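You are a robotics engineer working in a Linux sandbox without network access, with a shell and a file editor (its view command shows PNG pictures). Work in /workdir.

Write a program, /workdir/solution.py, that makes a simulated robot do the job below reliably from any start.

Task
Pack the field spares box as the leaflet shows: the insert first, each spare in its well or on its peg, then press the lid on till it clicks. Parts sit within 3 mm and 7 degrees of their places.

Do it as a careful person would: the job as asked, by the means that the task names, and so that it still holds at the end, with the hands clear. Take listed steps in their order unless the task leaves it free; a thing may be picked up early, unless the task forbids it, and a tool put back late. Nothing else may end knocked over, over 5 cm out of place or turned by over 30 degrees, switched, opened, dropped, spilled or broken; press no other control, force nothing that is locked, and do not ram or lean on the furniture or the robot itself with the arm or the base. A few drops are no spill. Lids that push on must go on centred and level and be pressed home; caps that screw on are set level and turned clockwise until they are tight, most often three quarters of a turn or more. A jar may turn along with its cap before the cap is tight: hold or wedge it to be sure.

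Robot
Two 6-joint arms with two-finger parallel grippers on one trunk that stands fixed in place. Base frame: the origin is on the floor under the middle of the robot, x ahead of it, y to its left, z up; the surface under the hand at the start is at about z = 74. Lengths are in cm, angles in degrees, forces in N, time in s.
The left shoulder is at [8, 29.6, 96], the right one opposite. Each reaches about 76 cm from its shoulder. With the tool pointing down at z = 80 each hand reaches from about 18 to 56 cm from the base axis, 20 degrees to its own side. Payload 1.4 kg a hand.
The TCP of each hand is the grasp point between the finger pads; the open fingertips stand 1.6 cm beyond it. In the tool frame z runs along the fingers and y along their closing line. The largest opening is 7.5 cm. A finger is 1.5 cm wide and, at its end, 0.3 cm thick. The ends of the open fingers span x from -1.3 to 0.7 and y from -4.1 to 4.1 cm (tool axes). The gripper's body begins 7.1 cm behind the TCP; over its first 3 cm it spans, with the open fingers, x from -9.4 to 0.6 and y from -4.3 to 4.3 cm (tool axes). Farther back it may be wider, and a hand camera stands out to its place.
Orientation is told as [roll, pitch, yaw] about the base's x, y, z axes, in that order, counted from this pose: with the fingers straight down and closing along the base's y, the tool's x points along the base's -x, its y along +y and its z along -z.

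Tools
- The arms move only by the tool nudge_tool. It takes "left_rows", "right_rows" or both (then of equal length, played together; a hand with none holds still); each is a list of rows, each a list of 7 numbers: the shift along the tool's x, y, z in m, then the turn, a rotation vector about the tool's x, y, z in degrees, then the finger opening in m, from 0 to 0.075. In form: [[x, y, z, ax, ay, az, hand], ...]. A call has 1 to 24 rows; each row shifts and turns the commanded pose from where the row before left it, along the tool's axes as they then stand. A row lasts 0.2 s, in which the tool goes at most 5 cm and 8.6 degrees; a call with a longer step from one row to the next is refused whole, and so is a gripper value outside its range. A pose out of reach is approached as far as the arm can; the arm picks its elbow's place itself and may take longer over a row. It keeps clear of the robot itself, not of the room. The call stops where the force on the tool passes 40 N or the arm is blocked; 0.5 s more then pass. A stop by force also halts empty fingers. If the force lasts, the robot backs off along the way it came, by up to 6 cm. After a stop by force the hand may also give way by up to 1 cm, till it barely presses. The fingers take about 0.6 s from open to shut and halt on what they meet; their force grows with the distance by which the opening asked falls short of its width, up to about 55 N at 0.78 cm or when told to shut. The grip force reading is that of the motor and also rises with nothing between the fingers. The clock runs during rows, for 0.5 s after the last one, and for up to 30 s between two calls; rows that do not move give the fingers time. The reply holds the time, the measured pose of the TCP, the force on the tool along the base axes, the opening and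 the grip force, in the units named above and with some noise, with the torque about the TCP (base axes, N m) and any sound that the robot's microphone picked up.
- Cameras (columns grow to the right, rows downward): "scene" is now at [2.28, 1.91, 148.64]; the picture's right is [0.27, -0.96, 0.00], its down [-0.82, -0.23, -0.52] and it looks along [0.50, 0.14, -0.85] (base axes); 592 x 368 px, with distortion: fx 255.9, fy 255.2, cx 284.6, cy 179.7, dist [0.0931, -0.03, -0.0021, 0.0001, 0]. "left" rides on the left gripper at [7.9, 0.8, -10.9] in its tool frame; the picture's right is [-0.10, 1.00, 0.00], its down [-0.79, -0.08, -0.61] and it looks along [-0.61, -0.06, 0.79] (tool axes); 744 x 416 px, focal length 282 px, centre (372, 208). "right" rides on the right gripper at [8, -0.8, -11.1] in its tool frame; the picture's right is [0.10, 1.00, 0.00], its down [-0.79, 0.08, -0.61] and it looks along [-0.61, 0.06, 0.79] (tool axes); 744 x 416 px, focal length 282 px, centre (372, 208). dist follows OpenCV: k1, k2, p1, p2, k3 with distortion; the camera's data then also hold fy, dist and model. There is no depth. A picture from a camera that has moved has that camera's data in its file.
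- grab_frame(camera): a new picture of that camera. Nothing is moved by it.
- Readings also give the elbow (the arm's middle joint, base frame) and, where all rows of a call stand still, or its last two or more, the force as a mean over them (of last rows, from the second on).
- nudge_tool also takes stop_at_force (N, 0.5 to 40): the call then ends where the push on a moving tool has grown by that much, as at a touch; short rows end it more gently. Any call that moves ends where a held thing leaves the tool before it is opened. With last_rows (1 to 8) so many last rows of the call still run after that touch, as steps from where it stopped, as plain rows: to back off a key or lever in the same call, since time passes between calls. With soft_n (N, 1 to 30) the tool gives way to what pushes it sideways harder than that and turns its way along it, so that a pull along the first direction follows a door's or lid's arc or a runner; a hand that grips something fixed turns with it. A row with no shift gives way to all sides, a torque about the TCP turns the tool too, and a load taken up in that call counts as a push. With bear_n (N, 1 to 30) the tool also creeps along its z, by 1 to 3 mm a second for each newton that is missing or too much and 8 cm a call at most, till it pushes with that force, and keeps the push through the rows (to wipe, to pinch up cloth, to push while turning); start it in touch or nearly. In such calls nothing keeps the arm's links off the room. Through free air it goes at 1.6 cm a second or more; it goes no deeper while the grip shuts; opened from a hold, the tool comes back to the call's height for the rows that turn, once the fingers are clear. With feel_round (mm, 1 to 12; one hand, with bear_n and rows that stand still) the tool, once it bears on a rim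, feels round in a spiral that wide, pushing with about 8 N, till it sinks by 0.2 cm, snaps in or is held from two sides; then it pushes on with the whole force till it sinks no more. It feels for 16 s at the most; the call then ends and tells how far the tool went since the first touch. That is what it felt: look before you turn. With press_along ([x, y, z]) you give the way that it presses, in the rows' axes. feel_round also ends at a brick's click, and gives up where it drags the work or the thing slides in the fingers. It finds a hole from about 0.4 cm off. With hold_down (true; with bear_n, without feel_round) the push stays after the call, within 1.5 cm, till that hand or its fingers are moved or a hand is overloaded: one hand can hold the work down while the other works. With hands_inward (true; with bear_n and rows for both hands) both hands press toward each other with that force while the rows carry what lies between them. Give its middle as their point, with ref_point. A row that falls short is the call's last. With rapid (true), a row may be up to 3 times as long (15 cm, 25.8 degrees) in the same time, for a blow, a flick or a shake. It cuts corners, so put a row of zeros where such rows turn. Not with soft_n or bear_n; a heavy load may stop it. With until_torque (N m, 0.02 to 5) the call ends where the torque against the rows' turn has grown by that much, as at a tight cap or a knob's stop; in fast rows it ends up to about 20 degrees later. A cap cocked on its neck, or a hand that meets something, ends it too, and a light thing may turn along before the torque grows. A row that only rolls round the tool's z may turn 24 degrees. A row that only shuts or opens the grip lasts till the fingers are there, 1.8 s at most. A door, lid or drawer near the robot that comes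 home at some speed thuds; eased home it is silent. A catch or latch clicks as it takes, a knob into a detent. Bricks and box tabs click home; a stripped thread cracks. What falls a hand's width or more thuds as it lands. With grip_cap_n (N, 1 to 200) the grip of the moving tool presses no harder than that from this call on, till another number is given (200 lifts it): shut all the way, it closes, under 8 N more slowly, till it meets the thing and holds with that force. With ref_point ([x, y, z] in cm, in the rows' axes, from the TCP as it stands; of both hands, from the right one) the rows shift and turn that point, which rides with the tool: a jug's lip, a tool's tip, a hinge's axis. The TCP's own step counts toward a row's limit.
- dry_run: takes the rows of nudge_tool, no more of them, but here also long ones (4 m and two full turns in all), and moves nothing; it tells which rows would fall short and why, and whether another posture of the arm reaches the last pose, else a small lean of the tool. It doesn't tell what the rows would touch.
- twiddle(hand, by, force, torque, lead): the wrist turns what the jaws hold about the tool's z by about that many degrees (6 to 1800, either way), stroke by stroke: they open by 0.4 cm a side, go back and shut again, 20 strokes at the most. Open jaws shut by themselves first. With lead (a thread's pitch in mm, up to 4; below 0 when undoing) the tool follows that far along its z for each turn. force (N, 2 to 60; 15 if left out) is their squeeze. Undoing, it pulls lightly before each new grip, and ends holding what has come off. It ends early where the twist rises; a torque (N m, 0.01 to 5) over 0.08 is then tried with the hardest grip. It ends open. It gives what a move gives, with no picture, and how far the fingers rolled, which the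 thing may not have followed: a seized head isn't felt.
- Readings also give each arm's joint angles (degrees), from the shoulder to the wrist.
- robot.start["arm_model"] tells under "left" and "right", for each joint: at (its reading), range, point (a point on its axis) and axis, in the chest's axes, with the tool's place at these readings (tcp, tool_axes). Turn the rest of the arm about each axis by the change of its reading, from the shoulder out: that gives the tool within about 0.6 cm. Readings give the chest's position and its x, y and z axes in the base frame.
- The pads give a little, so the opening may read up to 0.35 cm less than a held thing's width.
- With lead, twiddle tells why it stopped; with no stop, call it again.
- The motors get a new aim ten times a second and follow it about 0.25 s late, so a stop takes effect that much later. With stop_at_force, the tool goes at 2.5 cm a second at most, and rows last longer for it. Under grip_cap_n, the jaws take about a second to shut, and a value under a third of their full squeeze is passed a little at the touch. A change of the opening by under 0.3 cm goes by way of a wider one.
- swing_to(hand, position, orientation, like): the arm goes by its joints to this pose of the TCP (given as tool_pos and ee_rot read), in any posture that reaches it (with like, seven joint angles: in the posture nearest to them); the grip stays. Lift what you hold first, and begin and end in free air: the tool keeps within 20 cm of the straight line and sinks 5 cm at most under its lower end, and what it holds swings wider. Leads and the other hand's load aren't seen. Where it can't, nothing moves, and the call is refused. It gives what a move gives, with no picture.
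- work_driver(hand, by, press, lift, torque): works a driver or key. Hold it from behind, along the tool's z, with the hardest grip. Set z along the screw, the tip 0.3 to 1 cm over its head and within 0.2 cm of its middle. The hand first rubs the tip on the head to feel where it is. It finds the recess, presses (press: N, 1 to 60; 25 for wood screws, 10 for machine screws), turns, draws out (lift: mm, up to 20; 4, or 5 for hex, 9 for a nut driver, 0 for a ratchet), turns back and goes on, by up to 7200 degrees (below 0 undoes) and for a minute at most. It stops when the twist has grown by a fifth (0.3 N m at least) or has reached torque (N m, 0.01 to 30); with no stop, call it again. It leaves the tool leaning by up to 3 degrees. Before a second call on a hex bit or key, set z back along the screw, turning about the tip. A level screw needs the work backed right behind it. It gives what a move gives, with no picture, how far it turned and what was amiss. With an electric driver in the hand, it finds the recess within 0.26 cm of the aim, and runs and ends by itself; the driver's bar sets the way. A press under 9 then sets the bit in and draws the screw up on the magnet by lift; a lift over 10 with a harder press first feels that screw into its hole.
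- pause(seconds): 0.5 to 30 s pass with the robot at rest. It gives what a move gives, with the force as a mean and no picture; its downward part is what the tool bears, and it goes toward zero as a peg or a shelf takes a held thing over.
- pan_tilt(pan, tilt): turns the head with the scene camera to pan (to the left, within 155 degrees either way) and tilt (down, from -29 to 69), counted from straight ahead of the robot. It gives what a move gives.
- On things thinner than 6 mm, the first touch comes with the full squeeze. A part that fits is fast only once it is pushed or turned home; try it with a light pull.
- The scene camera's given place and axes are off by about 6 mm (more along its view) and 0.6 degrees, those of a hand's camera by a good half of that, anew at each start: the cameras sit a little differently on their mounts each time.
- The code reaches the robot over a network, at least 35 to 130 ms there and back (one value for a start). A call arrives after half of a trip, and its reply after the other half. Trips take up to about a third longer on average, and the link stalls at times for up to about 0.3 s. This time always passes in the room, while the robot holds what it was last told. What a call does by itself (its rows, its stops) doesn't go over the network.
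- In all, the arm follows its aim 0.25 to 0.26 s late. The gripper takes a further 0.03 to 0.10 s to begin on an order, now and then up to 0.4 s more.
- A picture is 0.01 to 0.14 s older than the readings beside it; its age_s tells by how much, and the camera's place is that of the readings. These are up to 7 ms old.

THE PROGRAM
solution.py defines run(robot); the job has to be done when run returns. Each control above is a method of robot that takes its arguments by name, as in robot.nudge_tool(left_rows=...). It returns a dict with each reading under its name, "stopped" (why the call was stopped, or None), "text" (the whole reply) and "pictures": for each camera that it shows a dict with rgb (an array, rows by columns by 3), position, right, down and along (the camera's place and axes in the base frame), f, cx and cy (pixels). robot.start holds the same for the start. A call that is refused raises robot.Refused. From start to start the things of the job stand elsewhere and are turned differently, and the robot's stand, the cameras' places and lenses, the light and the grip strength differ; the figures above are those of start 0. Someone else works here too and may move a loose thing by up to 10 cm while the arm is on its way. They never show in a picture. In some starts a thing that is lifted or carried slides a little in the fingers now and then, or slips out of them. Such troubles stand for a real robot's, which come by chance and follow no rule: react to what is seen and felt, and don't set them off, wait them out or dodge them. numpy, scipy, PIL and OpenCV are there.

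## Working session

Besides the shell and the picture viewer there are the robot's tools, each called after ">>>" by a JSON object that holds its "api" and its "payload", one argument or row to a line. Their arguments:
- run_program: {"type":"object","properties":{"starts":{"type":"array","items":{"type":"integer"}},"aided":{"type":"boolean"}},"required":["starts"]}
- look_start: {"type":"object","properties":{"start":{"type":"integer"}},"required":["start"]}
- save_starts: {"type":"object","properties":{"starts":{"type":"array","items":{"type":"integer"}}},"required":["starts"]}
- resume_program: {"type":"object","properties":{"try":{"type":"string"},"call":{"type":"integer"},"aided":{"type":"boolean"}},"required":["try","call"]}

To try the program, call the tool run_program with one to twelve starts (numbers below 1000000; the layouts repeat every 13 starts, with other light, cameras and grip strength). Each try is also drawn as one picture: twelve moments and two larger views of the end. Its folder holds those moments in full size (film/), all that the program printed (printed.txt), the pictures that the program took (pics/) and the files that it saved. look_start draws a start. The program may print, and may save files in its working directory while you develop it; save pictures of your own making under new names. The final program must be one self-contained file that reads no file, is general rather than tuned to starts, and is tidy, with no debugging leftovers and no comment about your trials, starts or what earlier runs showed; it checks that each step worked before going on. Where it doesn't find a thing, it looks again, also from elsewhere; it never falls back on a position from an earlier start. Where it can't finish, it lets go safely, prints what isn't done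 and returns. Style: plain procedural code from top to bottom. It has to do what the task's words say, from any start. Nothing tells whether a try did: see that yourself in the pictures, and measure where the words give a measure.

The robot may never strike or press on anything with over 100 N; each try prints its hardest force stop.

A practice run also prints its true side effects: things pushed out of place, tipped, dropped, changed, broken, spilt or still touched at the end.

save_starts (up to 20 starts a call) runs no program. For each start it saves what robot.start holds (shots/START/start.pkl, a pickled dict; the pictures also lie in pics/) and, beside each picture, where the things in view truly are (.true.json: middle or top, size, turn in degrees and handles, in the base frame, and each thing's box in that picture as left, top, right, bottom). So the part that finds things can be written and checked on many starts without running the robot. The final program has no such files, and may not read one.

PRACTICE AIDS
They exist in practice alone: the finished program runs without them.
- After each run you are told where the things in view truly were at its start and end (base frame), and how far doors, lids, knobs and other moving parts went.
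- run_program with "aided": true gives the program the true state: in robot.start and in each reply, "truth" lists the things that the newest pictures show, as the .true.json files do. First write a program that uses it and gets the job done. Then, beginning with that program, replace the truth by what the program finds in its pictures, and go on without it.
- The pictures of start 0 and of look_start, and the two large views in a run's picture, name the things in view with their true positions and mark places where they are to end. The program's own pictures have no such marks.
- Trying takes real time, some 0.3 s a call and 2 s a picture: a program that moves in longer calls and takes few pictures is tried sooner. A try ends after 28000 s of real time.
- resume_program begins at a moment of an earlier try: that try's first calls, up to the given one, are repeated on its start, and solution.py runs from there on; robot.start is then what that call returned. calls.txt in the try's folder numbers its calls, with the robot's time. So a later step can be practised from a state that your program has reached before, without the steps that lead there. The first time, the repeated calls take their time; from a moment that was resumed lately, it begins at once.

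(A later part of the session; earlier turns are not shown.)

```bash
cd /workdir; cat src/b_models.py
```

```text
# ---------------------------------------------------------------- models
# A model has creases (points with their direction and, if rounded, the normals of their two faces times the
# radius), skin (points with their normal, colour and whether the surface is curved) and convex solids (planes).

ANY, ORANGE, RED, YELLOW, GREEN, BLUE, TEAL, PALE, DARK, GREY, STEEL = range(11)
# Hue, half its range, then the ranges of saturation and brightness, for each colour from ORANGE on.
# Steel mirrors its surroundings, so its colour holds only where it faces up.
COLOURS = [(17, 11, 0.5, 1, 0.35, 1), (3, 10, 0.55, 1, 0.2, 1), (49, 9, 0.5, 1, 0.2, 1), (118, 30, 0.15, 1, 0.2, 1),
           (222, 20, 0.2, 1, 0.25, 1), (178, 28, 0.15, 1, 0.15, 1), (0, 180, 0, 0.42, 0.35, 1),
           (0, 180, 0, 1, 0, 0.24), (0, 180, 0, 0.27, 0, 1), (0, 180, 0, 0.27, 0, 1)]
BOX = dict(length=21.0, width=12.6, height=5.8, wall=0.27, floor=0.29, bevel=0.165, corner=0.41)
INSERT = dict(length=20.1, width=11.7, foot=0.4, well=0.3, under=0.03, top=1.5, peg=2.8, taper=(0.17, 0.1),
              rib=(0, -0.3, 3.38, 0.98, 4.0), bevel=0.17)
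LID = dict(length=21.0, width=12.6, plug=0.6, under=0.85, top=0.92, bevel=0.12, handle=(0, 0, 5.93, 1.37, 2.7),
           handle_bevel=0.26)
# Each spare's seat in the leaflet's order: kind, x and y on the insert, radius of the well or peg.
SEATS = [
    ('pot', 7.2, 2.8, 1.86), ('oil', -1.8, 3.4, 1.36), ('reel', -7.0, 2.6, 2.16),
    ('primer', -0.4, -3.6, 1.16), ('filter', -8.0, -3.4, 0.81), ('filter', -4.6, -3.4, 0.81),
    ('nut', 4.0, -3.4, 0.42), ('nut', 7.8, -3.4, 0.42), ('sprocket', 2.6, 3.4, 0.75)]
ON_PEG = ('nut', 'sprocket')
# Turned shapes from the foot up: radius, height, and the colour up to the next point.
PROFILES = {
    'pot': [(1.8, 0.11, PALE), (1.8, 2.2, GREEN), (1.75, 3.2, GREEN), (0, 3.2, ANY)],
    'oil': [(1.3, 0.1, RED), (1.29, 2.71, RED), (1.16, 2.85, RED), (0.85, 3.12, PALE), (0.83, 4.0, PALE),
            (0, 4.0, ANY)],
    'reel': [(2.07, 0.08, BLUE), (2.07, 0.42, PALE), (2.08, 2.79, BLUE), (2.07, 3.1, BLUE), (0, 3.1, ANY)],
    'primer': [(1.1, 0.06, DARK), (1.07, 1.43, ANY), (1.02, 1.43, YELLOW), (0.98, 2.24, YELLOW), (0.85, 2.66, YELLOW),
               (0.65, 2.94, YELLOW), (0.29, 3.07, YELLOW), (0, 3.11, ANY)],
    'filter': [(0.74, 0.05, DARK), (0.74, 0.48, PALE), (0.74, 2.39, DARK), (0.7, 2.89, GREY), (0.25, 2.89, ANY),
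               (0.2, 3.7, ANY), (0, 3.7, ANY)],
    'sprocket': [(1.65, 0, DARK), (1.65, 1.3, GREY), (0.81, 1.3, DARK), (0, 1.3, ANY)]}
NUT = dict(flats=1.71, height=1.6, hole=0.48)
# A finger from its tip back: z, its two edges along x, and its thickness.
FINGER = [(1.55, -0.43, 0.72, 0.24), (-1.05, -2.4, 0.72, 0.67), (-4.4, -4.8, 0.72, 2.0), (-7.1, -7.0, 0.72, 2.1)]
OPEN = 7.5


def new_model():
    return dict(creases=[], skin=[], solids=[])


def spread(start, end, step):
    """Evenly spaced points between two ends."""
    count = max(1, round(np.linalg.norm(np.subtract(end, start)) / step))
    return start + np.outer((np.arange(count) + 0.5) / count, np.subtract(end, start))


def circle(count):
    angle = np.arange(count) * 2 * np.pi / count
    return np.c_[np.cos(angle), np.sin(angle), np.zeros(count)]


def rectangle(x, y, length, width, z):
    return np.array([[x + a * length / 2, y + b * width / 2, z] for a, b in ((1, 1), (-1, 1), (-1, -1), (1, -1))])


def add_line(model, start, end, step, faces=np.zeros(6)):
    points = spread(start, end, step)
    model['creases'].append(np.c_[points, np.tile(np.r_[unit(np.subtract(end, start)), faces], (len(points), 1))])


def add_outline(model, corners, step, bevel=0.0, out=1, up=1):
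    """A level outline, rounded off toward its outer (or inner) side and its top (or underside)."""
    for start, end in zip(corners, np.roll(corners, -1, axis=0)):
        add_line(model, start, end, step, bevel * np.r_[np.cross(unit(end - start), [0, 0, out]), 0, 0, up])


def add_uprights(model, foot, height, step, bevel):
    sides = np.cross(unit(foot - np.roll(foot, 1, axis=0)), [0, 0, 1])
    for corner, before, after in zip(foot, sides, np.roll(sides, -1, axis=0)):
        add_line(model, corner, corner + [0, 0, height], step, bevel * np.r_[before, after])


def add_circle(model, centre, radius):
    ring = circle(int(np.clip(radius * 24, 12, 36)))
    model['creases'].append(np.c_[centre + radius * ring, np.cross([0, 0, 1], ring), np.zeros((len(ring), 6))])


def add_skin(model, points, normals, colour, curved=False):
    ones = np.ones((len(points), 1))
    model['skin'].append(np.c_[points, ones * normals, ones * colour, ones * curved])


def add_face(model, corners, colour, step):
    """Colour samples on a rectangle whose corners run anticlockwise seen from outside."""
    along, across = corners[1] - corners[0], corners[3] - corners[0]
    points = spread(corners[0], corners[1], step)[:, None] + spread(np.zeros(3), across, step)
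    add_skin(model, points.reshape(-1, 3), unit(np.cross(along, across)), colour)


def add_solid(model, corners):
    model['solids'].append(np.unique(ConvexHull(corners).equations.round(6), axis=0))
    model.setdefault('corners', []).append(corners)


def add_prism(model, foot, height, colour, step, bevel=0.0):
    top = foot + [0, 0, height]
    add_solid(model, np.r_[foot, top])
    add_outline(model, foot, step, bevel, up=-1)
    add_outline(model, top, step, bevel)
    add_uprights(model, foot, height, step, bevel)
    for k in range(len(foot)):
        add_face(model, np.array([foot[k - 1], foot[k], top[k], top[k - 1]]), colour, 3 * step)


def add_turned(model, profile, x=0.0, y=0.0):
    ring, last = circle(36), None
    for (r0, z0, colour), (r1, z1, _) in zip(profile, profile[1:]):
        slope = unit(np.array([z1 - z0, r0 - r1]))
        if last is None or colour != last[1] or slope @ last[0] < 0.8:
            add_circle(model, [x, y, z0], r0)
        last = slope, colour
        for r, z in spread((r0, z0), (r1, z1), 0.25):
            add_skin(model, [x, y, z] + r * ring, slope[0] * ring + [0, 0, slope[1]], colour, slope[0] > 0.1)
        if z1 > z0 + 0.1:
            add_solid(model, np.r_[[x, y, z0] + r0 * ring[::3], [x, y, z1] + r1 * ring[::3]])


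def finished(model, symmetry):
    """Packs a model into arrays. It looks the same after a turn by symmetry degrees (0: any turn)."""
    planes = np.tile([0.0, 0.0, 0.0, -1.0], (len(model['solids']), max(map(len, model['solids'])), 1))
    for k, solid in enumerate(model['solids']):
        planes[k, :len(solid)] = solid
    corners = np.vstack(model['corners'])
    low, high = corners.min(0), corners.max(0)
    middle = (low + high) / 2
    return dict(creases=np.vstack(model['creases']), skin=np.vstack(model['skin'] or [np.zeros((0, 8))]),
                planes=planes, size=high - low, middle=middle, symmetry=symmetry,
                radius=np.linalg.norm(corners - middle, axis=1).max())


def box_model():
    model = new_model()
    length, width, height, wall, floor, bevel, corner = BOX.values()
    outer = rectangle(0, 0, length, width, 0)
    inner = rectangle(0, 0, length - 2 * wall, width - 2 * wall, floor)
    outer_top, inner_top = outer + [0, 0, height], inner + [0, 0, height - floor]
    add_outline(model, outer, 0.5, bevel, up=-1)
    add_outline(model, outer_top, 0.5, bevel)
    add_outline(model, inner_top, 0.5, bevel, out=-1)
    add_outline(model, inner, 0.5)
    add_uprights(model, outer, height, 0.3, corner)
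    for k in range(4):
        add_solid(model, np.array([c[j] for c in (outer, outer_top, inner_top, inner) for j in (k - 1, k)]))
        add_face(model, np.array([inner[k], inner[k - 1], inner_top[k - 1], inner_top[k]]), ORANGE, 2)
        if k % 2 == 0:
            add_face(model, np.array([outer[k - 1], outer[k], outer_top[k], outer_top[k - 1]]), ORANGE, 2)
    add_face(model, inner, ORANGE, 2)
    return finished(model, 180)


def insert_model():
    model = new_model()
    length, width, under, top, peg = (INSERT[key] for key in ('length', 'width', 'under', 'top', 'peg'))
    add_prism(model, rectangle(0, 0, length, width, under), top - under, DARK, 0.5)
    add_face(model, rectangle(0, 0, length, width, top), GREY, 1.5)
    add_prism(model, rectangle(*INSERT['rib'][:4], top), INSERT['rib'][4] - top, DARK, 0.4, INSERT['bevel'])
    for kind, x, y, radius in SEATS:
        if kind in ON_PEG:
            down, inward = INSERT['taper']
            profile = [(radius, top, ANY), (radius, peg - down, ANY), (radius - inward, peg, ANY), (0, peg, ANY)]
            add_turned(model, profile, x, y)
        else:
            add_circle(model, [x, y, top], radius)
    return finished(model, 360)


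def lid_model():
    model = new_model()
    length, width, under, top = LID['length'], LID['width'], LID['under'], LID['top']
    add_prism(model, rectangle(0, 0, length, width, under), top - under, ORANGE, 0.5, LID['bevel'])
    add_face(model, rectangle(0, 0, length, width, top), ORANGE, 1.5)
    plug = rectangle(0, 0, length - 2 * BOX['wall'], width - 2 * BOX['wall'], 0)
    add_solid(model, np.r_[plug, plug + [0, 0, under]])
    add_prism(model, rectangle(*LID['handle'][:4], top), LID['handle'][4] - top, DARK, 0.3, LID['handle_bevel'])
    return finished(model, 180)


def tray_model(length, width, rings=()):
    model = new_model()
    outer = rectangle(0, 0, length, width, 0)
    inner = rectangle(0, 0, length - 1, width - 1, TRAY_FLOOR)
    outer_top, inner_top = outer + [0, 0, 1.2], inner + [0, 0, 1.2 - TRAY_FLOOR]
    for outline in (outer, outer_top - [0, 0, 0.1], inner):
        add_outline(model, outline, 0.7)
    for k in range(4):
        add_solid(model, np.array([c[j] for c in (outer, outer_top, inner_top, inner) for j in (k - 1, k)]))
        add_skin(model, spread(inner_top[k - 1], inner_top[k], 1.5) * [1.02, 1.02, 1], [0, 0, 1], TEAL)
    add_solid(model, np.r_[inner, inner - [0, 0, TRAY_FLOOR]])
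    for x, y in rings:
        add_turned(model, [(1.1, TRAY_FLOOR, ANY), (1.1, 1.2, ANY), (0, 1.2, ANY)], x, y)
    if rings:
        add_face(model, inner, TEAL, 3)
    return finished(model, 360 if rings else 180)


def nut_model():
    model = new_model()
    flats, height, hole = NUT.values()
    add_prism(model, carry(turn('z', 30), circle(6)) * flats / np.sqrt(3), height, STEEL, 0.2)
    for z in (0, height):
        add_circle(model, [0, 0, z], hole)
    add_skin(model, circle(12) * (hole + flats / 2) / 2 + [0, 0, height], [0, 0, 1], STEEL)
    return finished(model, 60)


def turned_model(profile):
    model = new_model()
    add_turned(model, profile)
    return finished(model, 0)


def finger_sections(opening, side):
    return np.array([[[x, side * (opening / 2 + y), z]
                      for x, y in ((back, 0), (front, 0), (front, thick), (back, thick))]
                     for z, back, front, thick in FINGER])


def gripper_model(opening):
    model = new_model()
    for side in (1, -1):
        sections = finger_sections(opening, side)
        add_outline(model, sections[0], 0.15)
        for k in range(len(sections) - 1):
            add_solid(model, sections[k:k + 2].reshape(-1, 3))
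            if k < 2:
                add_line(model, sections[k, 0], sections[k + 1, 0], 0.2)
                add_line(model, sections[k, 2], sections[k + 1, 2], 0.2)
    add_solid(model, np.r_[rectangle(-4.4, 0, 10, 11, -6.6), rectangle(-4.4, 0, 10, 11, -14)])
    return finished(model, 360)


def all_models():
    models = {kind: turned_model(profile) for kind, profile in PROFILES.items()}
    models.update(box=box_model(), insert=insert_model(), lid=lid_model(), nut=nut_model())
    models['lid tray'] = tray_model(23.7, 28.7)
    models['picking tray'] = tray_model(21.7, 21.7, [(-7.25, -7.25), (-2.35, -7.25)])
    return models


MODELS = all_models()
```

```bash
cd /workdir; cat src/a_geometry.py src/c_filter.py src/d_vision.py
```

```text
"""Pack the field spares box: the insert, the nine spares, then the lid.

Lengths are in cm and joint angles in degrees; poses are 4 x 4 matrices.
Outline models of the things are fitted to every picture. A Kalman filter joins
the fits into one estimate of the things, the cameras and the arms' errors.
"""
import functools
import itertools

import cv2
import numpy as np
from scipy.spatial import ConvexHull
from scipy.spatial.transform import Rotation

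# ---------------------------------------------------------------- geometry

TABLE = 74.0
TRAY_FLOOR = 0.4
SIDE = {'left': 1, 'right': -1}
DOWN = np.diag([-1.0, 1.0, -1.0, 1.0])
JOINT_LOW = np.array([-148, -88, 2, -88, 2, -118])
JOINT_HIGH = np.array([173, 118, 175, 88, 178, 118])
UPPER_ARM, FOREARM, FOREARM_BEND = 26.4, np.hypot(24.5, 6), np.arctan2(6, 24.5)
WRIST = np.array([-4.4, 0, -16.63])


def unit(v):
    return v / (np.linalg.norm(v, axis=-1, keepdims=True) + 1e-12)


def shift(x=0.0, y=0.0, z=0.0):
    pose = np.eye(4)
    pose[:3, 3] = x, y, z
    return pose


def turn(axis, degrees):
    return as_pose(np.r_[0, 0, 0, np.eye(3)['xyz'.index(axis)] * np.radians(degrees)])


def as_pose(step):
    """The pose for a shift and a rotation vector (radians)."""
    pose = shift(*step[:3])
    pose[:3, :3] = cv2.Rodrigues(np.array(step[3:], float))[0]
    return pose


def as_step(pose):
    return np.r_[pose[:3, 3], Rotation.from_matrix(pose[:3, :3]).as_rotvec()]


def inverse(pose):
    back = np.eye(4)
    back[:3, :3] = pose[:3, :3].T
    back[:3, 3] = -pose[:3, 3] @ pose[:3, :3]
    return back


def carry(pose, points):
    return points @ pose[:3, :3].T + pose[:3, 3]


def adjoint(pose):
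    """Turns a small step in a pose's own axes into a twist in its parent's."""
    matrix = np.zeros((6, 6))
    matrix[:3, :3] = matrix[3:, 3:] = pose[:3, :3]
    matrix[:3, 3:] = np.cross(pose[:3, 3], pose[:3, :3].T).T
    return matrix


def heading(pose):
    return np.degrees(np.arctan2(pose[1, 0], pose[0, 0]))


def lean(pose):
    return np.degrees(np.arccos(np.clip(pose[2, 2], -1, 1)))


def tool_pose(position, yaw, tilt):
    """Fingers down, leaning by tilt toward yaw, with the camera on the near side."""
    return shift(*position) @ turn('z', yaw) @ turn('y', -tilt) @ DOWN


def arm_chain(hand, joints):
    """The tool's pose, and each joint's axis and a point on it."""
    side = SIDE[hand]
    axes = np.array([[0, 0, -side], [0, 1, 0], [0, 1, 0], [0, 1, 0], [side, 0, 0], [0, 0, side]], float)
    links = [(6, 30 * side, 96), (2, 0, 0), (0, 0, UPPER_ARM), (24.5, 0, 6), (0, 0, -7.4), (0, 0, 0)]
    angles = np.radians(joints - np.array([0, 0, 90, 90, 90, 0]))
    pose, points = np.eye(4), np.zeros((6, 3))
    for j in range(6):
        pose = pose @ as_pose(np.r_[links[j], axes[j] * angles[j]])
        axes[j], points[j] = pose[:3, :3] @ axes[j], pose[:3, 3]
    return pose @ DOWN @ shift(*-WRIST), axes, points


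def joints_for(hand, poses):
    """Joint angles for one tool pose or an array of them; NaN beyond the arm's length."""
    side = SIDE[hand]
    x_axis, y_axis, z_axis, place = (poses[..., :3, k] for k in range(4))
    wrist = place + WRIST[0] * x_axis + WRIST[2] * z_axis - [6, 30 * side, 96]
    azimuth = np.arctan2(wrist[..., 1], wrist[..., 0])
    cos, sin = np.cos(azimuth), np.sin(azimuth)
    out_z = cos * z_axis[..., 0] + sin * z_axis[..., 1]
    across_x, across_y, across_z = (cos * a[..., 1] - sin * a[..., 0] for a in (x_axis, y_axis, z_axis))
    pitch = np.arctan2(-out_z, -z_axis[..., 2])
    out = np.hypot(wrist[..., 0], wrist[..., 1]) - 2 + 7.4 * np.sin(pitch)
    up = wrist[..., 2] + 7.4 * np.cos(pitch)
    fold = (out ** 2 + up ** 2 - UPPER_ARM ** 2 - FOREARM ** 2) / (2 * UPPER_ARM * FOREARM)
    bend = np.arccos(np.where(np.abs(fold) < 1, fold, np.nan))
    shoulder = np.arctan2(out, up) - np.arctan2(FOREARM * np.sin(bend), UPPER_ARM + FOREARM * np.cos(bend))
    elbow = bend + FOREARM_BEND
    return np.degrees(np.stack([
        -side * azimuth, shoulder, elbow, np.pi + pitch - shoulder - elbow,
        np.pi / 2 + side * np.arcsin(np.clip(across_z, -1, 1)),
        side * np.arctan2(-across_x, across_y)], axis=-1))


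# ---------------------------------------------------------------- the estimate
# Frames hang on one another: a thing on the room, on the box or on a hand; a
# hand on its arm's foot; a camera on its hand. Each has six error states, and
# each arm sixteen more: joint offsets, flex under its weight and gear play.

ARM_SPREAD = np.r_[1, 1, 1, 3, 3, 4, [0.3] * 4, [0.05] * 6]
ARM_USUAL = np.r_[[0.0] * 6, 0.2, 0.3, 0.35, 0.5, 0.18, 0.07, 0.05, 0.07, 0.13, 0.1]
WOBBLE = np.diag(np.r_[[0.04] * 3, np.radians([0.12] * 3)] ** 2)
STATES = 200
FRAMES, ARMS, STATE = {}, {}, {}


def doubt(across, up, tilt, yaw, axes=np.eye(4)):
    """The covariance of a pose, from its standard deviations in the given axes."""
    factor = adjoint(axes) * np.r_[across, across, up, np.radians([tilt, tilt, yaw])]
    return factor @ factor.T


def room_axes(pose):
    """The room's axes at a pose's origin, as seen from that pose."""
    return inverse(pose) @ shift(*pose[:3, 3])


def set_frame(name, parent, pose, cov, **more):
    """Places a frame anew, forgetting what was known of it."""
    if name not in FRAMES:
        first = 2 * len(ARM_SPREAD) + 6 * len(FRAMES)
        FRAMES[name] = dict(states=slice(first, first + 6))
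    FRAMES[name].update(more, parent=parent, pose=pose)
    own = FRAMES[name]['states']
    STATE['cov'][own] = STATE['cov'][:, own] = 0
    STATE['cov'][own, own] = cov


def is_lost(name):
    """Whether a frame's place is unknown, or that of one it hangs on."""
    return name is not None and (name not in FRAMES or FRAMES[name].get('lost') or is_lost(FRAMES[name]['parent']))


def loosen(name, cov):
    own = FRAMES[name]['states']
    STATE['cov'][own, own] += cov


def rehang(name, parent):
    """Hangs a frame on another parent without moving it or losing what is known."""
    pose, slope = between(parent, name)
    change = np.eye(STATES)
    change[FRAMES[name]['states']] = slope
    STATE['cov'] = change @ STATE['cov'] @ change.T
    FRAMES[name].update(parent=parent, pose=pose)


def joint_errors(hand, joints, lag):
    """How each of an arm's states adds to its joint angles."""
    tool, axes, points = arm_chain(hand, joints)
    weight_at = carry(tool, np.array([2.0, 0, -11]))
    lever = np.einsum('ij,ij->i', axes, np.cross(weight_at - points, [0, 0, -1])) / [1, 40, 25, 10, 10, 1]
    return np.c_[np.eye(6), np.diag(lever)[:, 1:5], -np.diag(np.r_[np.clip(lag[0] / 0.3, -1, 1), lag[1:]])]


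def note_joints(hand, joints):
    """Takes in a reading. The part of the arm's error that follows no rule fades as it moves or is led anew."""
    arm, own = ARMS[hand], FRAMES[hand]['states']
    lag = arm['command'] - joints
    kept = np.exp(-np.linalg.norm(joints - arm['joints']) / 25 - np.linalg.norm(lag - arm['lag']) / 12)
    STATE['cov'][own] *= kept
    STATE['cov'][:, own] *= kept
    loosen(hand, WOBBLE * (1 - kept ** 2))
    FRAMES[hand]['pose'] = as_pose(kept * as_step(FRAMES[hand]['pose']))
    arm.update(joints=joints, lag=lag, effect=joint_errors(hand, joints, lag), chain=None)


def locate(name):
    """A frame's pose in the room, and its twist for a change of each state."""
    if name is None:
        return np.eye(4), np.zeros((6, STATES))
    frame = FRAMES[name]
    pose, slope = locate(frame['parent'])
    if name in ARMS:
        arm = ARMS[name]
        if arm['chain'] is None:
            tool, axes, points = arm_chain(name, arm['joints'] + arm['effect'] @ arm['errors'])
            arm['chain'] = tool, np.radians(np.c_[np.cross(points, axes), axes].T) @ arm['effect']
        slope[:, arm['states']] = adjoint(pose) @ arm['chain'][1]
        pose = pose @ arm['chain'][0]
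    pose = pose @ frame['pose']
    slope[:, frame['states']] = adjoint(pose)
    return pose, slope


def where(name):
    return locate(name)[0]


def between(first, second):
    """The second frame as seen from the first, and its step for a change of each state."""
    (pose_a, slope_a), (pose_b, slope_b) = locate(first), locate(second)
    return inverse(pose_a) @ pose_b, adjoint(inverse(pose_b)) @ (slope_b - slope_a)


def learn(slope, information, pull):
    """Kalman update by a measurement of one relative pose, given in information form."""
    cov = STATE['cov']
    gain = cov @ slope.T @ np.linalg.inv(information @ slope @ cov @ slope.T + np.eye(6))
    change = gain @ pull
    cov = cov - gain @ information @ slope @ cov
    STATE['cov'] = (cov + cov.T) / 2
    for frame in FRAMES.values():
        frame['pose'] = frame['pose'] @ as_pose(change[frame['states']])
    for arm in ARMS.values():
        arm.update(errors=arm['errors'] + change[arm['states']], chain=None)


def read_tool(reply, hand):
    pose = shift(*reply[hand + '_tool_pos'])
    pose[:3, :3] = Rotation.from_euler('xyz', reply[hand + '_ee_rot'], degrees=True).as_matrix()
    return pose @ DOWN


def read_joints(reply, hand):
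    """The joint angles that agree best with the coarse reading of them and with the reading of the tool's pose."""
    joints, pose = np.delete(reply[hand + '_joint angles'], 2), read_tool(reply, hand)
    tool, axes, points = arm_chain(hand, joints)
    weights = 1 / np.r_[[0.012] * 3, np.radians([0.04] * 3)]
    slope = np.radians(np.c_[np.cross(axes, tool[:3, 3] - points), axes]) * weights
    miss = np.r_[pose[:3, 3] - tool[:3, 3], as_step(pose @ inverse(tool))[3:]] * weights
    return joints + np.linalg.solve(slope @ slope.T + np.eye(6) / 0.035 ** 2, slope @ miss)


def read_camera(picture):
    pose = shift(*picture['position'])
    pose[:3, :3] = Rotation.from_matrix(np.transpose([picture['right'], picture['down'], picture['along']])).as_matrix()
    return pose


def begin_estimate(start):
    FRAMES.clear()
    STATE.update(cov=np.zeros((STATES, STATES)), random=np.random.default_rng(0))
    for k, hand in enumerate(SIDE):
        tool = read_tool(start, hand)
        joints, own = read_joints(start, hand), slice(k * len(ARM_SPREAD), (k + 1) * len(ARM_SPREAD))
        mount = inverse(tool) @ read_camera(start['pictures'][hand])
        ARMS[hand] = dict(states=own, errors=ARM_USUAL.copy(), joints=joints, command=joints, lag=0)
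        STATE['cov'][own, own] = np.diag(ARM_SPREAD ** 2)
        set_frame(hand + ' foot', None, np.eye(4), doubt(0.5, 0.5, 0.4, 0.2, shift(6, 30 * SIDE[hand], 96)))
        set_frame(hand, hand + ' foot', np.eye(4), WOBBLE, model=gripper_model(start[hand + '_grip_width']))
        set_frame(hand + ' camera', hand, mount, doubt(0.25, 0.6, 0.35, 0.35))
        note_joints(hand, joints)


# ---------------------------------------------------------------- fitting models to a picture

GAMMA = 2.3


def colour_maps(image):
    """For each colour, how well every pixel has it (0 to 1). Glare bleaches green and blue, and turns orange yellow."""
    hue, saturation, value = cv2.split(cv2.cvtColor(np.clip(image / 255, 0, 1), cv2.COLOR_RGB2HSV))
    maps = [np.zeros_like(hue)]
    for middle, half, dullest, richest, darkest, brightest in COLOURS:
        outside = [(np.abs((hue - middle + 180) % 360 - 180) - half) / (0.6 * half),
                   (dullest - saturation) / (0.3 * dullest + 0.05), (saturation - richest) / 0.15,
                   (darkest - value) / 0.15, (value - brightest) / 0.2]
        maps.append(np.clip(1 - np.max(outside, axis=0), 0, 1))
    glare = 0.6 * ((value > 0.75) & (saturation < 0.2))
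    for colour in (GREEN, BLUE):
        maps[colour] = np.maximum(maps[colour], glare)
    maps[ORANGE] = np.maximum(maps[ORANGE], 0.7 * ((value > 0.92) & (hue < 62) & (saturation > 0.08)))
    return [colour_map.astype(np.float32) for colour_map in maps]


def prepare(camera, picture):
    """Undistorts a picture and maps its edges (as doubled angles, at three blurs) and its colours."""
    lens = np.array([[picture['f'], 0, picture['cx'] - 0.5],
                     [0, picture.get('fy', picture['f']), picture['cy'] - 0.5], [0, 0, 1]])
    rgb = np.asarray(picture['rgb'], np.float32)
    if 'dist' in picture:
        distortion = np.array(picture['dist'], float)
        maps = cv2.initUndistortRectifyMap(lens, distortion, None, lens, rgb.shape[1::-1], cv2.CV_32F)
        rgb = cv2.remap(rgb, *maps, cv2.INTER_CUBIC, borderMode=cv2.BORDER_REPLICATE)
    image = cv2.GaussianBlur(rgb, (0, 0), 0.6)
    dx, dy = cv2.Scharr(image, -1, 1, 0) / 32, cv2.Scharr(image, -1, 0, 1) / 32
    xx, yy, xy = (dx * dx).sum(2), (dy * dy).sum(2), (dx * dy).sum(2)
    faint = np.hypot(1.5 * np.sqrt(np.median(xx + yy)), 0.04 * image.mean(2)).astype(np.float32)
    edges = np.dstack([xx - yy, 2 * xy]) / (xx + yy + faint ** 2 + 0.1)[..., None]
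    return dict(camera=camera + ' camera', image=image, faint=faint, focal=np.diag(lens)[:2], centre=lens[:2, 2],
                up=read_camera(picture)[2, :3],
                edges=[edges] + [cv2.GaussianBlur(edges, (0, 0), blur) for blur in (1.2, 2.5)],
                colours=colour_maps(image), light=cv2.GaussianBlur((rgb.clip(0) / 255) ** GAMMA, (0, 0), 0.6))


def project(shot, points):
    return points[..., :2] / np.maximum(points[..., 2:], 0.1) * shot['focal'] + shot['centre']


def sample(image, pixels, method=cv2.INTER_LINEAR):
    """Values at an array (rows by columns by 2) of pixel positions; zero outside the picture."""
    return cv2.remap(image, pixels.astype(np.float32), None, method)


def in_picture(shot, points, border=3):
    pixels = project(shot, points)
    last = np.array(shot['image'].shape[1::-1]) - 1
    return (points[..., 2] > 2) & (pixels > border).all(-1) & (pixels < last - border).all(-1)


def blocked(model, eye, points, grow):
    """Which points lie in or behind a model's solids, seen from eye (all in the model's axes)."""
    rays = points - eye
    nearest = np.clip(rays @ (model['middle'] - eye) / (rays * rays).sum(1), 0, 1)
    near = np.linalg.norm(eye + nearest[:, None] * rays - model['middle'], axis=1) < model['radius'] + 0.3
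    result = np.zeros(len(points), bool)
    if near.any():
        normals, offsets = model['planes'][..., :3], model['planes'][..., 3] - grow
        approach = np.tensordot(rays[near], normals, (1, 2)) + 1e-9
        meets = -(normals @ eye + offsets) / approach
        enters = np.where(approach < 0, meets, 0).max(2)
        result[near] = (enters < np.where(approach > 0, meets, 1).min(2).clip(max=1)).any(1)
    return result


def scenery(shot, without=()):
    """The models that may hide something, each with its pose in the camera's axes."""
    back = inverse(where(shot['camera']))
    return [(frame['model'], back @ where(name)) for name, frame in FRAMES.items()
            if 'model' in frame and name not in without and not is_lost(name)]


def crease_points(creases, eye):
    """Where creases show from the eye, and which do. Close up, a rounded one is sharp only as an outline."""
    first, second, sight = creases[:, 6:9], creases[:, 9:], eye - creases[:, :3]
    facing_first, facing_second = (first * sight).sum(1, keepdims=True), (second * sight).sum(1, keepdims=True)
    radius = np.linalg.norm(first, axis=1, keepdims=True)
    outward = unit(np.abs(facing_second) * first + np.abs(facing_first) * second)
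    sharp = (facing_first * facing_second <= 0)[:, 0] | (radius[:, 0] < 0.003 * np.linalg.norm(sight, axis=1))
    return creases[:, :3] - first - second + radius * outward, sharp


def shown_points(shot, model, pose, others, most):
    """A model's edge points and colour spots that show at this pose, and how many edge points could."""
    eye, skin = inverse(pose)[:3, 3], model['skin']
    sight = unit(eye - skin[:, :3])
    facing = (sight * skin[:, 3:6]).sum(1)
    limb = skin[:, 7] * (np.abs(facing) < 0.087 * np.linalg.norm(sight[:, :2], axis=1)) > 0
    places, sharp = crease_points(model['creases'], eye)
    edges = np.r_[np.c_[model['creases'][:, :6], places][sharp],
                  np.c_[skin[limb, :3], unit(np.cross(skin[limb, 3:6], sight[limb])), skin[limb, :3]]]
    upward = skin[:, 3:6] @ (shot['up'] @ pose[:3, :3]) > 0.8
    spots = skin[(facing > 0.35) & (skin[:, 6] != ANY) & (upward | (skin[:, 6] != STEEL))]
    edges, spots = edges[::len(edges) // (2 * most) + 1], spots[::len(spots) // (most // 4) + 1]
    points = np.r_[edges[:, :3], spots[:, :3]]
    bare = ~blocked(model, eye, points, -0.01)
    seen = carry(pose, points)
    shown = bare & in_picture(shot, seen)
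    for other, other_pose in others:
        if shown.any():
            camera = inverse(other_pose)
            shown[shown] = ~blocked(other, camera[:3, 3], carry(camera, seen[shown]), 0.1)
    return edges[shown[:len(edges)]], spots[shown[len(edges):]], bare[:len(edges)].sum()


def outlook(shot, group, pose, others=(), most=400):
    """What a group of models, each with its pose in the group, shows at this pose (camera axes)."""
    placed = [(model, pose @ inside) for model, inside in group]
    points, directions, spots, colours, could = [], [], [], [], 0
    for k, (model, inside) in enumerate(group):
        edge, spot, bare = shown_points(shot, *placed[k], [*others, *placed[:k], *placed[k + 1:]], most)
        points.append(carry(inside, edge[:, 6:]))
        directions.append(edge[:, 3:6] @ inside[:3, :3].T)
        spots.append(carry(inside, spot[:, :3]))
        colours.append(spot[:, 6].astype(int))
        could += bare
    points, directions = np.vstack(points), np.vstack(directions)
    pixels = project(shot, carry(pose, points))
    du, dv = unit(project(shot, carry(pose, points + 0.01 * directions)) - pixels).T
    return dict(points=points, pixels=pixels, normals=np.c_[dv, -du], doubled=np.c_[dv * dv - du * du, -2 * du * dv],
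                spots=np.vstack(spots), colours=np.concatenate(colours), share=len(points) / max(1, could))


def pixel_slopes(shot, pose, points, normals):
    """How far each edge point moves across its edge, in pixels, for a small step of the model."""
    seen = carry(pose, points)
    across = normals * shot['focal'] / seen[:, 2:]
    push = np.c_[across, -(across * seen[:, :2]).sum(1) / seen[:, 2]] @ pose[:3, :3]
    return np.c_[push, np.cross(points, push)]


def edge_scores(shot, view, pose, steps, blur):
    """How well the model's edges lie on the picture's after each of these steps."""
    keep = slice(None, None, len(view['points']) // 100 + 1)
    points = view['points'][keep]
    moved = points + steps[:, None, :3] + np.cross(steps[:, None, 3:], points)
    return (sample(shot['edges'][blur], project(shot, carry(pose, moved))) * view['doubled'][keep]).sum(2).mean(1)


def colour_scores(shot, view, pose, shifts):
    """How well the picture has the model's colours after each of these shifts."""
    total, weight = np.zeros(len(shifts)), 1e-9
    for colour in set(view['colours']):
        spots = view['spots'][view['colours'] == colour]
        pixels = project(shot, carry(pose, spots[::len(spots) // 16 + 1] + shifts[:, None]))
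        worth = min(len(spots), 6) * (2 if colour < PALE else 1)
        total += worth * sample(shot['colours'][colour], pixels).mean(1)
        weight += worth
    return total / weight


def rough_step(shot, view, pose, cov):
    """The likeliest of many random steps of the model, narrowed down from coarse to fine."""
    slopes = pixel_slopes(shot, pose, view['points'], view['normals'])
    stiffness = slopes.T @ slopes / len(slopes)
    vagueness = np.sqrt(np.trace(stiffness @ cov))
    best, unlikely = np.zeros(6), np.linalg.inv(cov)
    for blur, width, count in ((2, np.inf, 5000), (2, 5, 1000), (1, 2, 500)):
        if vagueness > (6 if width == np.inf else width / 2):
            narrowed = np.linalg.inv(unlikely + stiffness / width ** 2)
            steps = np.r_[[best], best + STATE['random'].normal(size=(count, 6)) @ np.linalg.cholesky(narrowed).T]
            scores = edge_scores(shot, view, pose, steps, blur) - 0.003 * ((steps @ unlikely) * steps).sum(1)
            best = steps[scores.argmax()]
    return best


def nearest_edges(shot, view, reach):
    """For each edge point, how far along its normal the picture's edge lies, and whether there is one.
    It is sought in linear light, where blur does not shift it toward the dark side."""
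    offsets = np.arange(-reach - 1, reach + 1.01, 0.5)
    normals = view['normals']
    line = view['pixels'][:, None] + offsets[:, None] * normals[:, None]
    along = normals[:, None, ::-1] * [1, -1]
    profile = sum(sample(shot['light'], line + k * along, cv2.INTER_CUBIC) for k in (-0.8, 0, 0.8)) / 3
    profile *= 255 / GAMMA * profile.mean(1, keepdims=True).clip(0.002) ** (1 / GAMMA - 1)
    faint = sample(shot['faint'], line).mean(1, keepdims=True) + 0.3
    strength = np.linalg.norm(profile[:, 2:] - profile[:, :-2], axis=2) / faint
    before, here, after = strength[:, :-2], strength[:, 1:-1], strength[:, 2:]
    aligned = (sample(shot['edges'][0], line[:, 2:-2]) * view['doubled'][:, None]).sum(2)
    merit = (here >= before) & (here > after) & (aligned > 0.2)
    merit = merit * np.minimum(here, 4) * np.exp(-2 * (offsets[2:-2] / reach) ** 2)
    pick = np.arange(len(merit)), merit.argmax(1)
    between_samples = (before - after)[pick] / np.minimum((before - 2 * here + after)[pick], -1e-6) / 4
    return offsets[2:-2][pick[1]] + between_samples.clip(-0.5, 0.5), merit[pick] > 0


def fit(shot, group, pose, cov, others):
    """Fits a group of models to the picture, from a pose (camera axes) known to within cov.
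    Gives None if too little of it shows."""
    cov = cov + np.eye(6) * 1e-9
    view = outlook(shot, group, pose, others)
    if len(view['points']) < 12:
        return None
    step = rough_step(shot, view, pose, cov)
    for reach in (4, 2.5, 1.5):
        now = pose @ as_pose(step)
        view = outlook(shot, group, now, others)
        if len(view['points']) < 12:
            return None
        gaps, found = nearest_edges(shot, view, reach)
        slopes = pixel_slopes(shot, now, view['points'], view['normals'])
        wanted = gaps + slopes @ step
        distinct = len(np.unique(view['pixels'] // 4, axis=0))
        worth = min(distinct, 40) / len(gaps) / 0.4 ** 2
        for _ in range(4):
            weights = worth * found / (1 + ((wanted - slopes @ step) / (0.3 * reach)) ** 2)
            information, pull = slopes.T @ (weights[:, None] * slopes), slopes.T @ (weights * wanted)
            step = np.linalg.solve(cov @ information + np.eye(6), cov @ pull)
    misses = wanted - slopes @ step
    return dict(view, pose=pose @ as_pose(step), information=information, pull=pull, distinct=distinct,
                misses=misses, found=found, slopes=slopes, weights=weights, wanted=wanted, step=step,  # DEV
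                surprise=step @ np.linalg.solve(cov, step), edge_match=np.mean(found / (1 + (misses / 0.8) ** 4)),
                colour_match=colour_scores(shot, view, now, np.zeros((1, 3)))[0])
```

```bash
cd /workdir; cat src/e_seeing.py src/f_finding.py; cat /tmp/t24.py; cat tools/find_test.py
```

```text
# ---------------------------------------------------------------- keeping track of things

PAD = np.array([0.1, 0.0, 1.3])
SLIDE = np.diag(np.r_[0.35, 0.02, 0.6, np.radians([1, 7, 3])] ** 2)


def things():
    """The things whose places are known, the large ones first and the trays last."""
    names = [name for name, frame in FRAMES.items() if 'kind' in frame and not is_lost(name)]
    return sorted(names, key=lambda name: (name.endswith('tray'), -FRAMES[name]['model']['radius']))


def held_by(hand):
    return [name for name in things() if FRAMES[name]['parent'] == hand]


def slack(name):
    """The covariance of how a thing may have shifted: in the fingers, in its seat or on the table."""
    frame = FRAMES[name]
    if frame['parent'] in ARMS:
        at_pads = adjoint(inverse(frame['pose']) @ shift(*PAD))
        return at_pads @ SLIDE @ at_pads.T
    if frame['parent'] is None:
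        return doubt(0.5, 0.02, 0.1, 4, room_axes(frame['pose']))
    return doubt(0.12, 0.05, 0.3, 0.5) if name in LARGE else doubt(0.1, 0.25, 7, 10)


def fit_frames(shot, names, extra=0):
    """Fits these frames' models as one rigid group, from where they are believed to be."""
    pose, slope = between(shot['camera'], names[0])
    group = [(FRAMES[name]['model'], between(names[0], name)[0]) for name in names]
    result = fit(shot, group, pose, slope @ STATE['cov'] @ slope.T + extra, scenery(shot, names))
    return result and dict(result, slope=slope)


def shows(result, name):
    """Whether enough of a thing is in the picture to judge by."""
    least = 20 if FRAMES[name]['parent'] in ARMS else 45
    return result is not None and (result['share'] > 0.4 or result['distinct'] >= least)


def colours_agree(result, name):
    """Steel in the fingers or on its peg mirrors the box, so its colour does not count there."""
    mirrors = FRAMES[name]['kind'] in ON_PEG and FRAMES[name]['parent'] is not None
    return mirrors or result['colour_match'] > 0.3 or len(result['spots']) < 6


def credit(result, name):
    """How well a fit's edges match; nothing if it is too far from what was expected or has the wrong colours."""
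    if not shows(result, name) or result['surprise'] > (12 if FRAMES[name]['parent'] in ARMS else 25):
        return 0
    return result['edge_match'] * (colours_agree(result, name) or result['edge_match'] > 0.7)


def follow(shot, name):
    """Finds a thing again, in its place or clearly shifted from it, and learns from it.
    Gives 'seen', or 'missing' if it should have shown plainly, else 'hidden'."""
    result = fit_frames(shot, [name])
    shot['fits'][name] = result  # DEV
    if not shows(result, name):
        return 'hidden'
    plain, match = result['share'] > 0.65 or result['distinct'] > 100, credit(result, name)
    if match < 0.7 and (name in LARGE or result['pose'][2, 3] < 35) and (plain or result['distinct'] >= 20):
        shifted = fit_frames(shot, [name], slack(name))
        if credit(shifted, name) > max(0.5 if plain else 0.65, (match + 0.2) * (match > 0.4)):
            result, match = shifted, credit(shifted, name)
            shot['fits'][name] = result  # DEV
            loosen(name, slack(name))
    if match <= 0.4:
        return 'missing' if plain else 'hidden'
    trust = 0.02 if name.endswith('tray') else 1
    learn(result['slope'], trust * result['information'], trust * result['pull'])
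    return 'seen'


def find_fingers(shot, hand):
    """Learns from the empty fingers how the camera sits on the hand."""
    result = fit_frames(shot, [hand])
    shot['fits'][hand] = result  # DEV
    if result and result['edge_match'] > 0.5 and result['surprise'] < 40:
        learn(result['slope'], result['information'] / 4, result['pull'] / 4)


def find_bearings(shot):
    """While a camera's aim is still vague, sets it roughly by all that it shows."""
    names = [name for name in things() if FRAMES[name]['parent'] not in ARMS]
    if names:
        slope = between(shot['camera'], names[0])[1][3:]
        if np.trace(slope @ STATE['cov'] @ slope.T) > np.radians(2.5) ** 2:
            result = fit_frames(shot, names)
            if not result or result['edge_match'] < 0.35 or result['distinct'] < 100:
                return False
            learn(result['slope'], result['information'] / 50, result['pull'] / 50)
    return True


def digest(camera, picture):
    """Updates the estimate by a picture; the shot that comes back tells what was seen in it."""
    shot = dict(prepare(camera, picture), status={})
    shot['fits'] = {}  # DEV
    if camera not in ARMS:
        set_frame(shot['camera'], None, read_camera(picture), doubt(0.4, 0.9, 0.5, 0.5))
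    elif not held_by(camera):
        find_fingers(shot, camera)
    shot['aimed'] = find_bearings(shot)
    if shot['aimed']:
        for name in things():
            shot['status'][name] = follow(shot, name)
    return shot


def listen(reply):
    STATE['clicked'] |= any(sound in reply['text'].lower() for sound in ('click', 'snap'))


def look(robot, camera):
    reply = robot.grab_frame(camera=camera)
    listen(reply)
    return digest(camera, reply['pictures'][camera])


# ---------------------------------------------------------------- searching a picture for things

LARGE = ['insert', 'lid', 'box', 'lid tray', 'picking tray']
SPARES = ['pot', 'oil', 'reel', 'primer', 'filter 1', 'filter 2', 'nut 1', 'nut 2', 'sprocket']
BENCH = (48, 5), (24, 60)
LEAST_RATING = {'picking tray': 0.6, 'box': 0.9, 'nut': 1.15, 'lying nut': 1.22}


def kind_of(name):
    return name.rstrip(' 12')


def grid(centre, half, step):
    """Points a step apart on a level rectangle."""
    xs, ys = (c + step * np.arange(-round(h / step), round(h / step) + 1) for c, h in zip(centre, half))
    return np.dstack(np.meshgrid(xs, ys)).reshape(-1, 2)


def covers(name, point, margin=0.0):
    """Whether a point lies over a known thing's footprint."""
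    if name not in things():
        return False
    inside = carry(inverse(where(name)), np.r_[point[:2], TABLE])
    return (np.abs(inside[:2]) < FRAMES[name]['model']['size'][:2] / 2 + margin).all()


def ground(kind, point):
    """The height at which a thing of this kind would stand there."""
    if kind == 'box' or kind.endswith('tray'):
        return TABLE
    if kind not in LARGE and covers('insert', point):
        return where('insert')[2, 3] + INSERT['top']
    on_tray = covers('lid tray', point) or covers('picking tray', point)
    return TABLE + TRAY_FLOOR * (on_tray or (kind in LARGE and 'lid tray' not in things()))


def rests(kind, step, lying):
    """The poses in which a thing may rest on the origin, about a step apart at its rim."""
    model, pose = MODELS[kind], np.eye(4)
    if lying:
        pose = shift(z=model['size'][0] / 2) @ turn('y', 90) @ turn('z', 90) @ shift(*-model['middle'])
    whole = 360 if lying else model['symmetry']
    count = int(np.radians(whole) * model['radius'] / step / 1.5) + 1
    return [turn('z', whole * k / count) @ pose for k in range(count)]


def guesses(shot, kind, area, lying):
    """Poses within an area (centre and half sizes) where the picture has a thing's colours and outline, best first."""
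    model, camera = MODELS[kind], where(shot['camera'])
    tile, blur, farthest = (10, 2, 150) if kind in LARGE else (5, 1, 48)
    found, jitter = [], np.array([0.5, 0.5, 0, 0, 0, 0.75 / model['radius']])
    for spot in grid(*area, tile):
        spot = np.r_[spot, ground(kind, spot)]
        seen = inverse(camera) @ shift(*spot)
        if not in_picture(shot, seen[:3, 3], -20) or seen[2, 3] > farthest:
            continue
        step = 2 * blur * seen[2, 3] / shot['focal'][0]
        steps = np.pad(grid((0, 0), (tile / 2, tile / 2), step), ((0, 0), (0, 4)))
        for rest in rests(kind, step, lying):
            view = outlook(shot, [(model, rest)], seen, most=100)
            colours = colour_scores(shot, view, seen, steps[:, :3])
            if view['share'] < 0.5 or colours.max() < 0.25:
                break
            likely = np.nonzero(colours > colours.max() - 0.35)[0]
            scores = edge_scores(shot, view, seen, steps[likely], blur) + 0.15 * colours[likely]
            if scores.max() > 0.25:
                best = np.repeat(likely[np.argsort(-scores)[:6]], 30)
                finer = steps[best] + STATE['random'].uniform(-step, step, (len(best), 6)) * jitter
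                scores = edge_scores(shot, view, seen, finer, blur - 1) + 0.15 * colours[best]
                found.append((scores.max(), shift(*spot) @ as_pose(finer[scores.argmax()]) @ rest, spot[2]))
    for _, pose, level in sorted(found, key=lambda entry: -entry[0]):
        ray = pose[:3, 3] - camera[:3, 3]
        yield shift(*ray / ray[2] * (ground(kind, pose[:3, 3]) - level)) @ pose


def is_free(kind, pose):
    """Whether no known thing is where this one would be."""
    middle = carry(pose, MODELS[kind]['middle'])
    for name in things():
        other = FRAMES[name]['model']
        if name in LARGE:
            packing = name != 'lid' and kind not in LARGE and FRAMES['insert']['parent'] == 'box'
            taken = name.endswith('tray') == kind.endswith('tray') and covers(name, middle, 0.5) and not packing
        else:
            gap = np.linalg.norm(carry(where(name), other['middle']) - middle)
            taken = kind not in LARGE and gap < 0.45 * (other['size'][0] + MODELS[kind]['size'][0])
        if taken:
            return False
    return True


def rating(result):
    return result['edge_match'] + result['colour_match'] / 2 if result else 0


def candidates(shot, kind, area, lying):
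    """A few different guesses at a thing, each fitted to the picture and rated."""
    model, camera, tried, rated = MODELS[kind], inverse(where(shot['camera'])), [], []
    for pose in guesses(shot, kind, area, lying):
        if len(tried) == 6:
            break
        apart = [as_step(inverse(other) @ pose) for other in tried]
        if is_free(kind, pose) and all(np.linalg.norm(step[:3]) > 0.3 * model['radius']
                                       or (kind != 'nut' and np.linalg.norm(step[3:]) > 1) for step in apart):
            tried.append(pose)
            spread_of_guess = (0.6, 0.2, 0.3, 3) if kind in LARGE else (0.15, 0.1, 5 * lying, 8)
            cov = doubt(*spread_of_guess, room_axes(pose))
            result = fit(shot, [(model, np.eye(4))], camera @ pose, cov, scenery(shot))
            if result and result['share'] > (0.75 if lying else 0.5):
                rated.append(dict(result, kind=kind, guess=pose, rating=rating(result)))
    return rated


def take_up(shot, name, candidate):
    """Enters a thing that has been found into the estimate."""
    kind, pose = candidate['kind'], candidate['guess']
    set_frame(name, None, pose, doubt(3, 0.04, 0.1 if lean(pose) < 45 else 5, 15, room_axes(pose)),
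              model=MODELS[kind], kind=kind, lost=False)
    learn(between(shot['camera'], name)[1], candidate['information'], candidate['pull'])
    shot['status'][name] = 'seen'


def search(shot, names, area=BENCH, lying=False, leniency=0.0):
    """Searches a picture for those of these things that are lost and takes up the ones it is sure of."""
    lost = [name for name in names if is_lost(name)]
    kinds = sorted(set(map(kind_of, lost))) if shot['aimed'] else []
    rated = [candidate for kind in kinds for candidate in candidates(shot, kind, area, lying)]
    for candidate in sorted(rated, key=lambda candidate: -candidate['rating']):
        kind = candidate['kind']
        wanted = [name for name in lost if kind_of(name) == kind and is_lost(name)]
        sure = candidate['rating'] > LEAST_RATING.get('lying ' * lying + kind, 1.0) - leniency
        if wanted and sure and is_free(kind, candidate['guess']):
            take_up(shot, wanted[0], candidate)
exec(open('/workdir/tools/devlib.py').read())
run='036_start42'; ims=[];lab=[]
for n in [k for k in devs(run) if 662<=k<=680]:
    d=load(run,n)
    if not is_lost('filter 2'): lose('filter 2')
    shot=digest(d['camera'],d['picture'])
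    if d['camera']=='scene': continue
    c=sorted(candidates(shot,'filter',((66,-24),(5,5)),True),key=lambda c:-c['rating'])
    print(n,' '.join(f"[foot {r['guess'][1,3]:.1f} dir {r['guess'][1,2]:+.1f} e{r['edge_match']:.2f} c{r['colour_match']:.2f} d{r['distinct']}]" for r in c[:3]))
    if c:
        r=c[0]; p=project(shot,carry(r['pose'],MODELS['filter']['middle'])).astype(int)
        im=cv2.copyMakeBorder(shot['image'].clip(0,255).astype(np.uint8)[...,::-1].copy(),60,60,60,60,0); ims.append(im[p[1]:p[1]+120,p[0]:p[0]+120]); lab.append(str(n))
sheet(ims[:6],'view/a.png',cols=3,scale=4,labels=lab)
exec(open('/workdir/tools/lib.py').read())
OUT=[]
for run in sys.argv[1:]:
    L=pickle.load(open(f'runs/010_start{run}/log.pkl','rb')); begin_estimate(L[0][1]); d=L[1][1]; replay_state(d)
    shot=digest('scene',d['pictures']['scene']); TH=[t for t in layout_truth(int(run))]; txt=run; t0=time.time()
    for _,dd in L:
        for t in dd['truth']:
            if t['name'] in KIND and not any(np.hypot(*np.subtract(t['centre'][:2],u['centre'][:2]))<1 for u in TH): TH.append(t)
    for k in ('insert','lid','box','picking tray'):
        cs=sorted(candidates(shot,k,BENCH,False),key=lambda c:-c['rating'])
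        search(shot,[k],BENCH)
        t=[t for t in TH if KIND.get(t['name'],t['name'])==k][0]
        txt+=f" {k}:"+(f"d{np.hypot(*(where(k)[:2,3]-t['centre'][:2])):.1f} y{(heading(where(k))-t['yaw']+90)%360-90:.0f}" if k in things() else 'NONE')+str([round(float(c['rating']),2) for c in cs[:2]])
    print(txt,f'{time.time()-t0:.0f}s',flush=True)
    for i,(tag,d) in enumerate(L[2:]):
        if i%6 not in(0,2): continue
        replay_state(d); cam,pic=list(d['pictures'].items())[0]; shot=digest(cam,pic); t0=time.time()
        off=where('box')[:2,3]-[t for t in TH if t['name']=='field spares box'][0]['centre'][:2]
        for k in sorted(set(map(kind_of,SPARES))):
            for c in candidates(shot,k,BENCH,False):
                p=(where(shot['camera'])@c['pose'])[:3,3]
                near=min([t for t in TH if t['name'] in KIND],key=lambda t:np.hypot(*(p[:2]-off-t['centre'][:2]))); dist=np.hypot(*(p[:2]-off-near['centre'][:2]))
                OUT.append(dict(run=run,i=i,kind=k,near=KIND[near['name']],lying=near['tilt']>20,dist=float(dist),e=float(c['edge_match']),c=float(c['colour_match']),z=c['pose'][2,3],share=c['share'],p=p,n=c['distinct']))
pickle.dump(OUT,open(f'/tmp/find_{sys.argv[1]}.pkl','wb'))
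```

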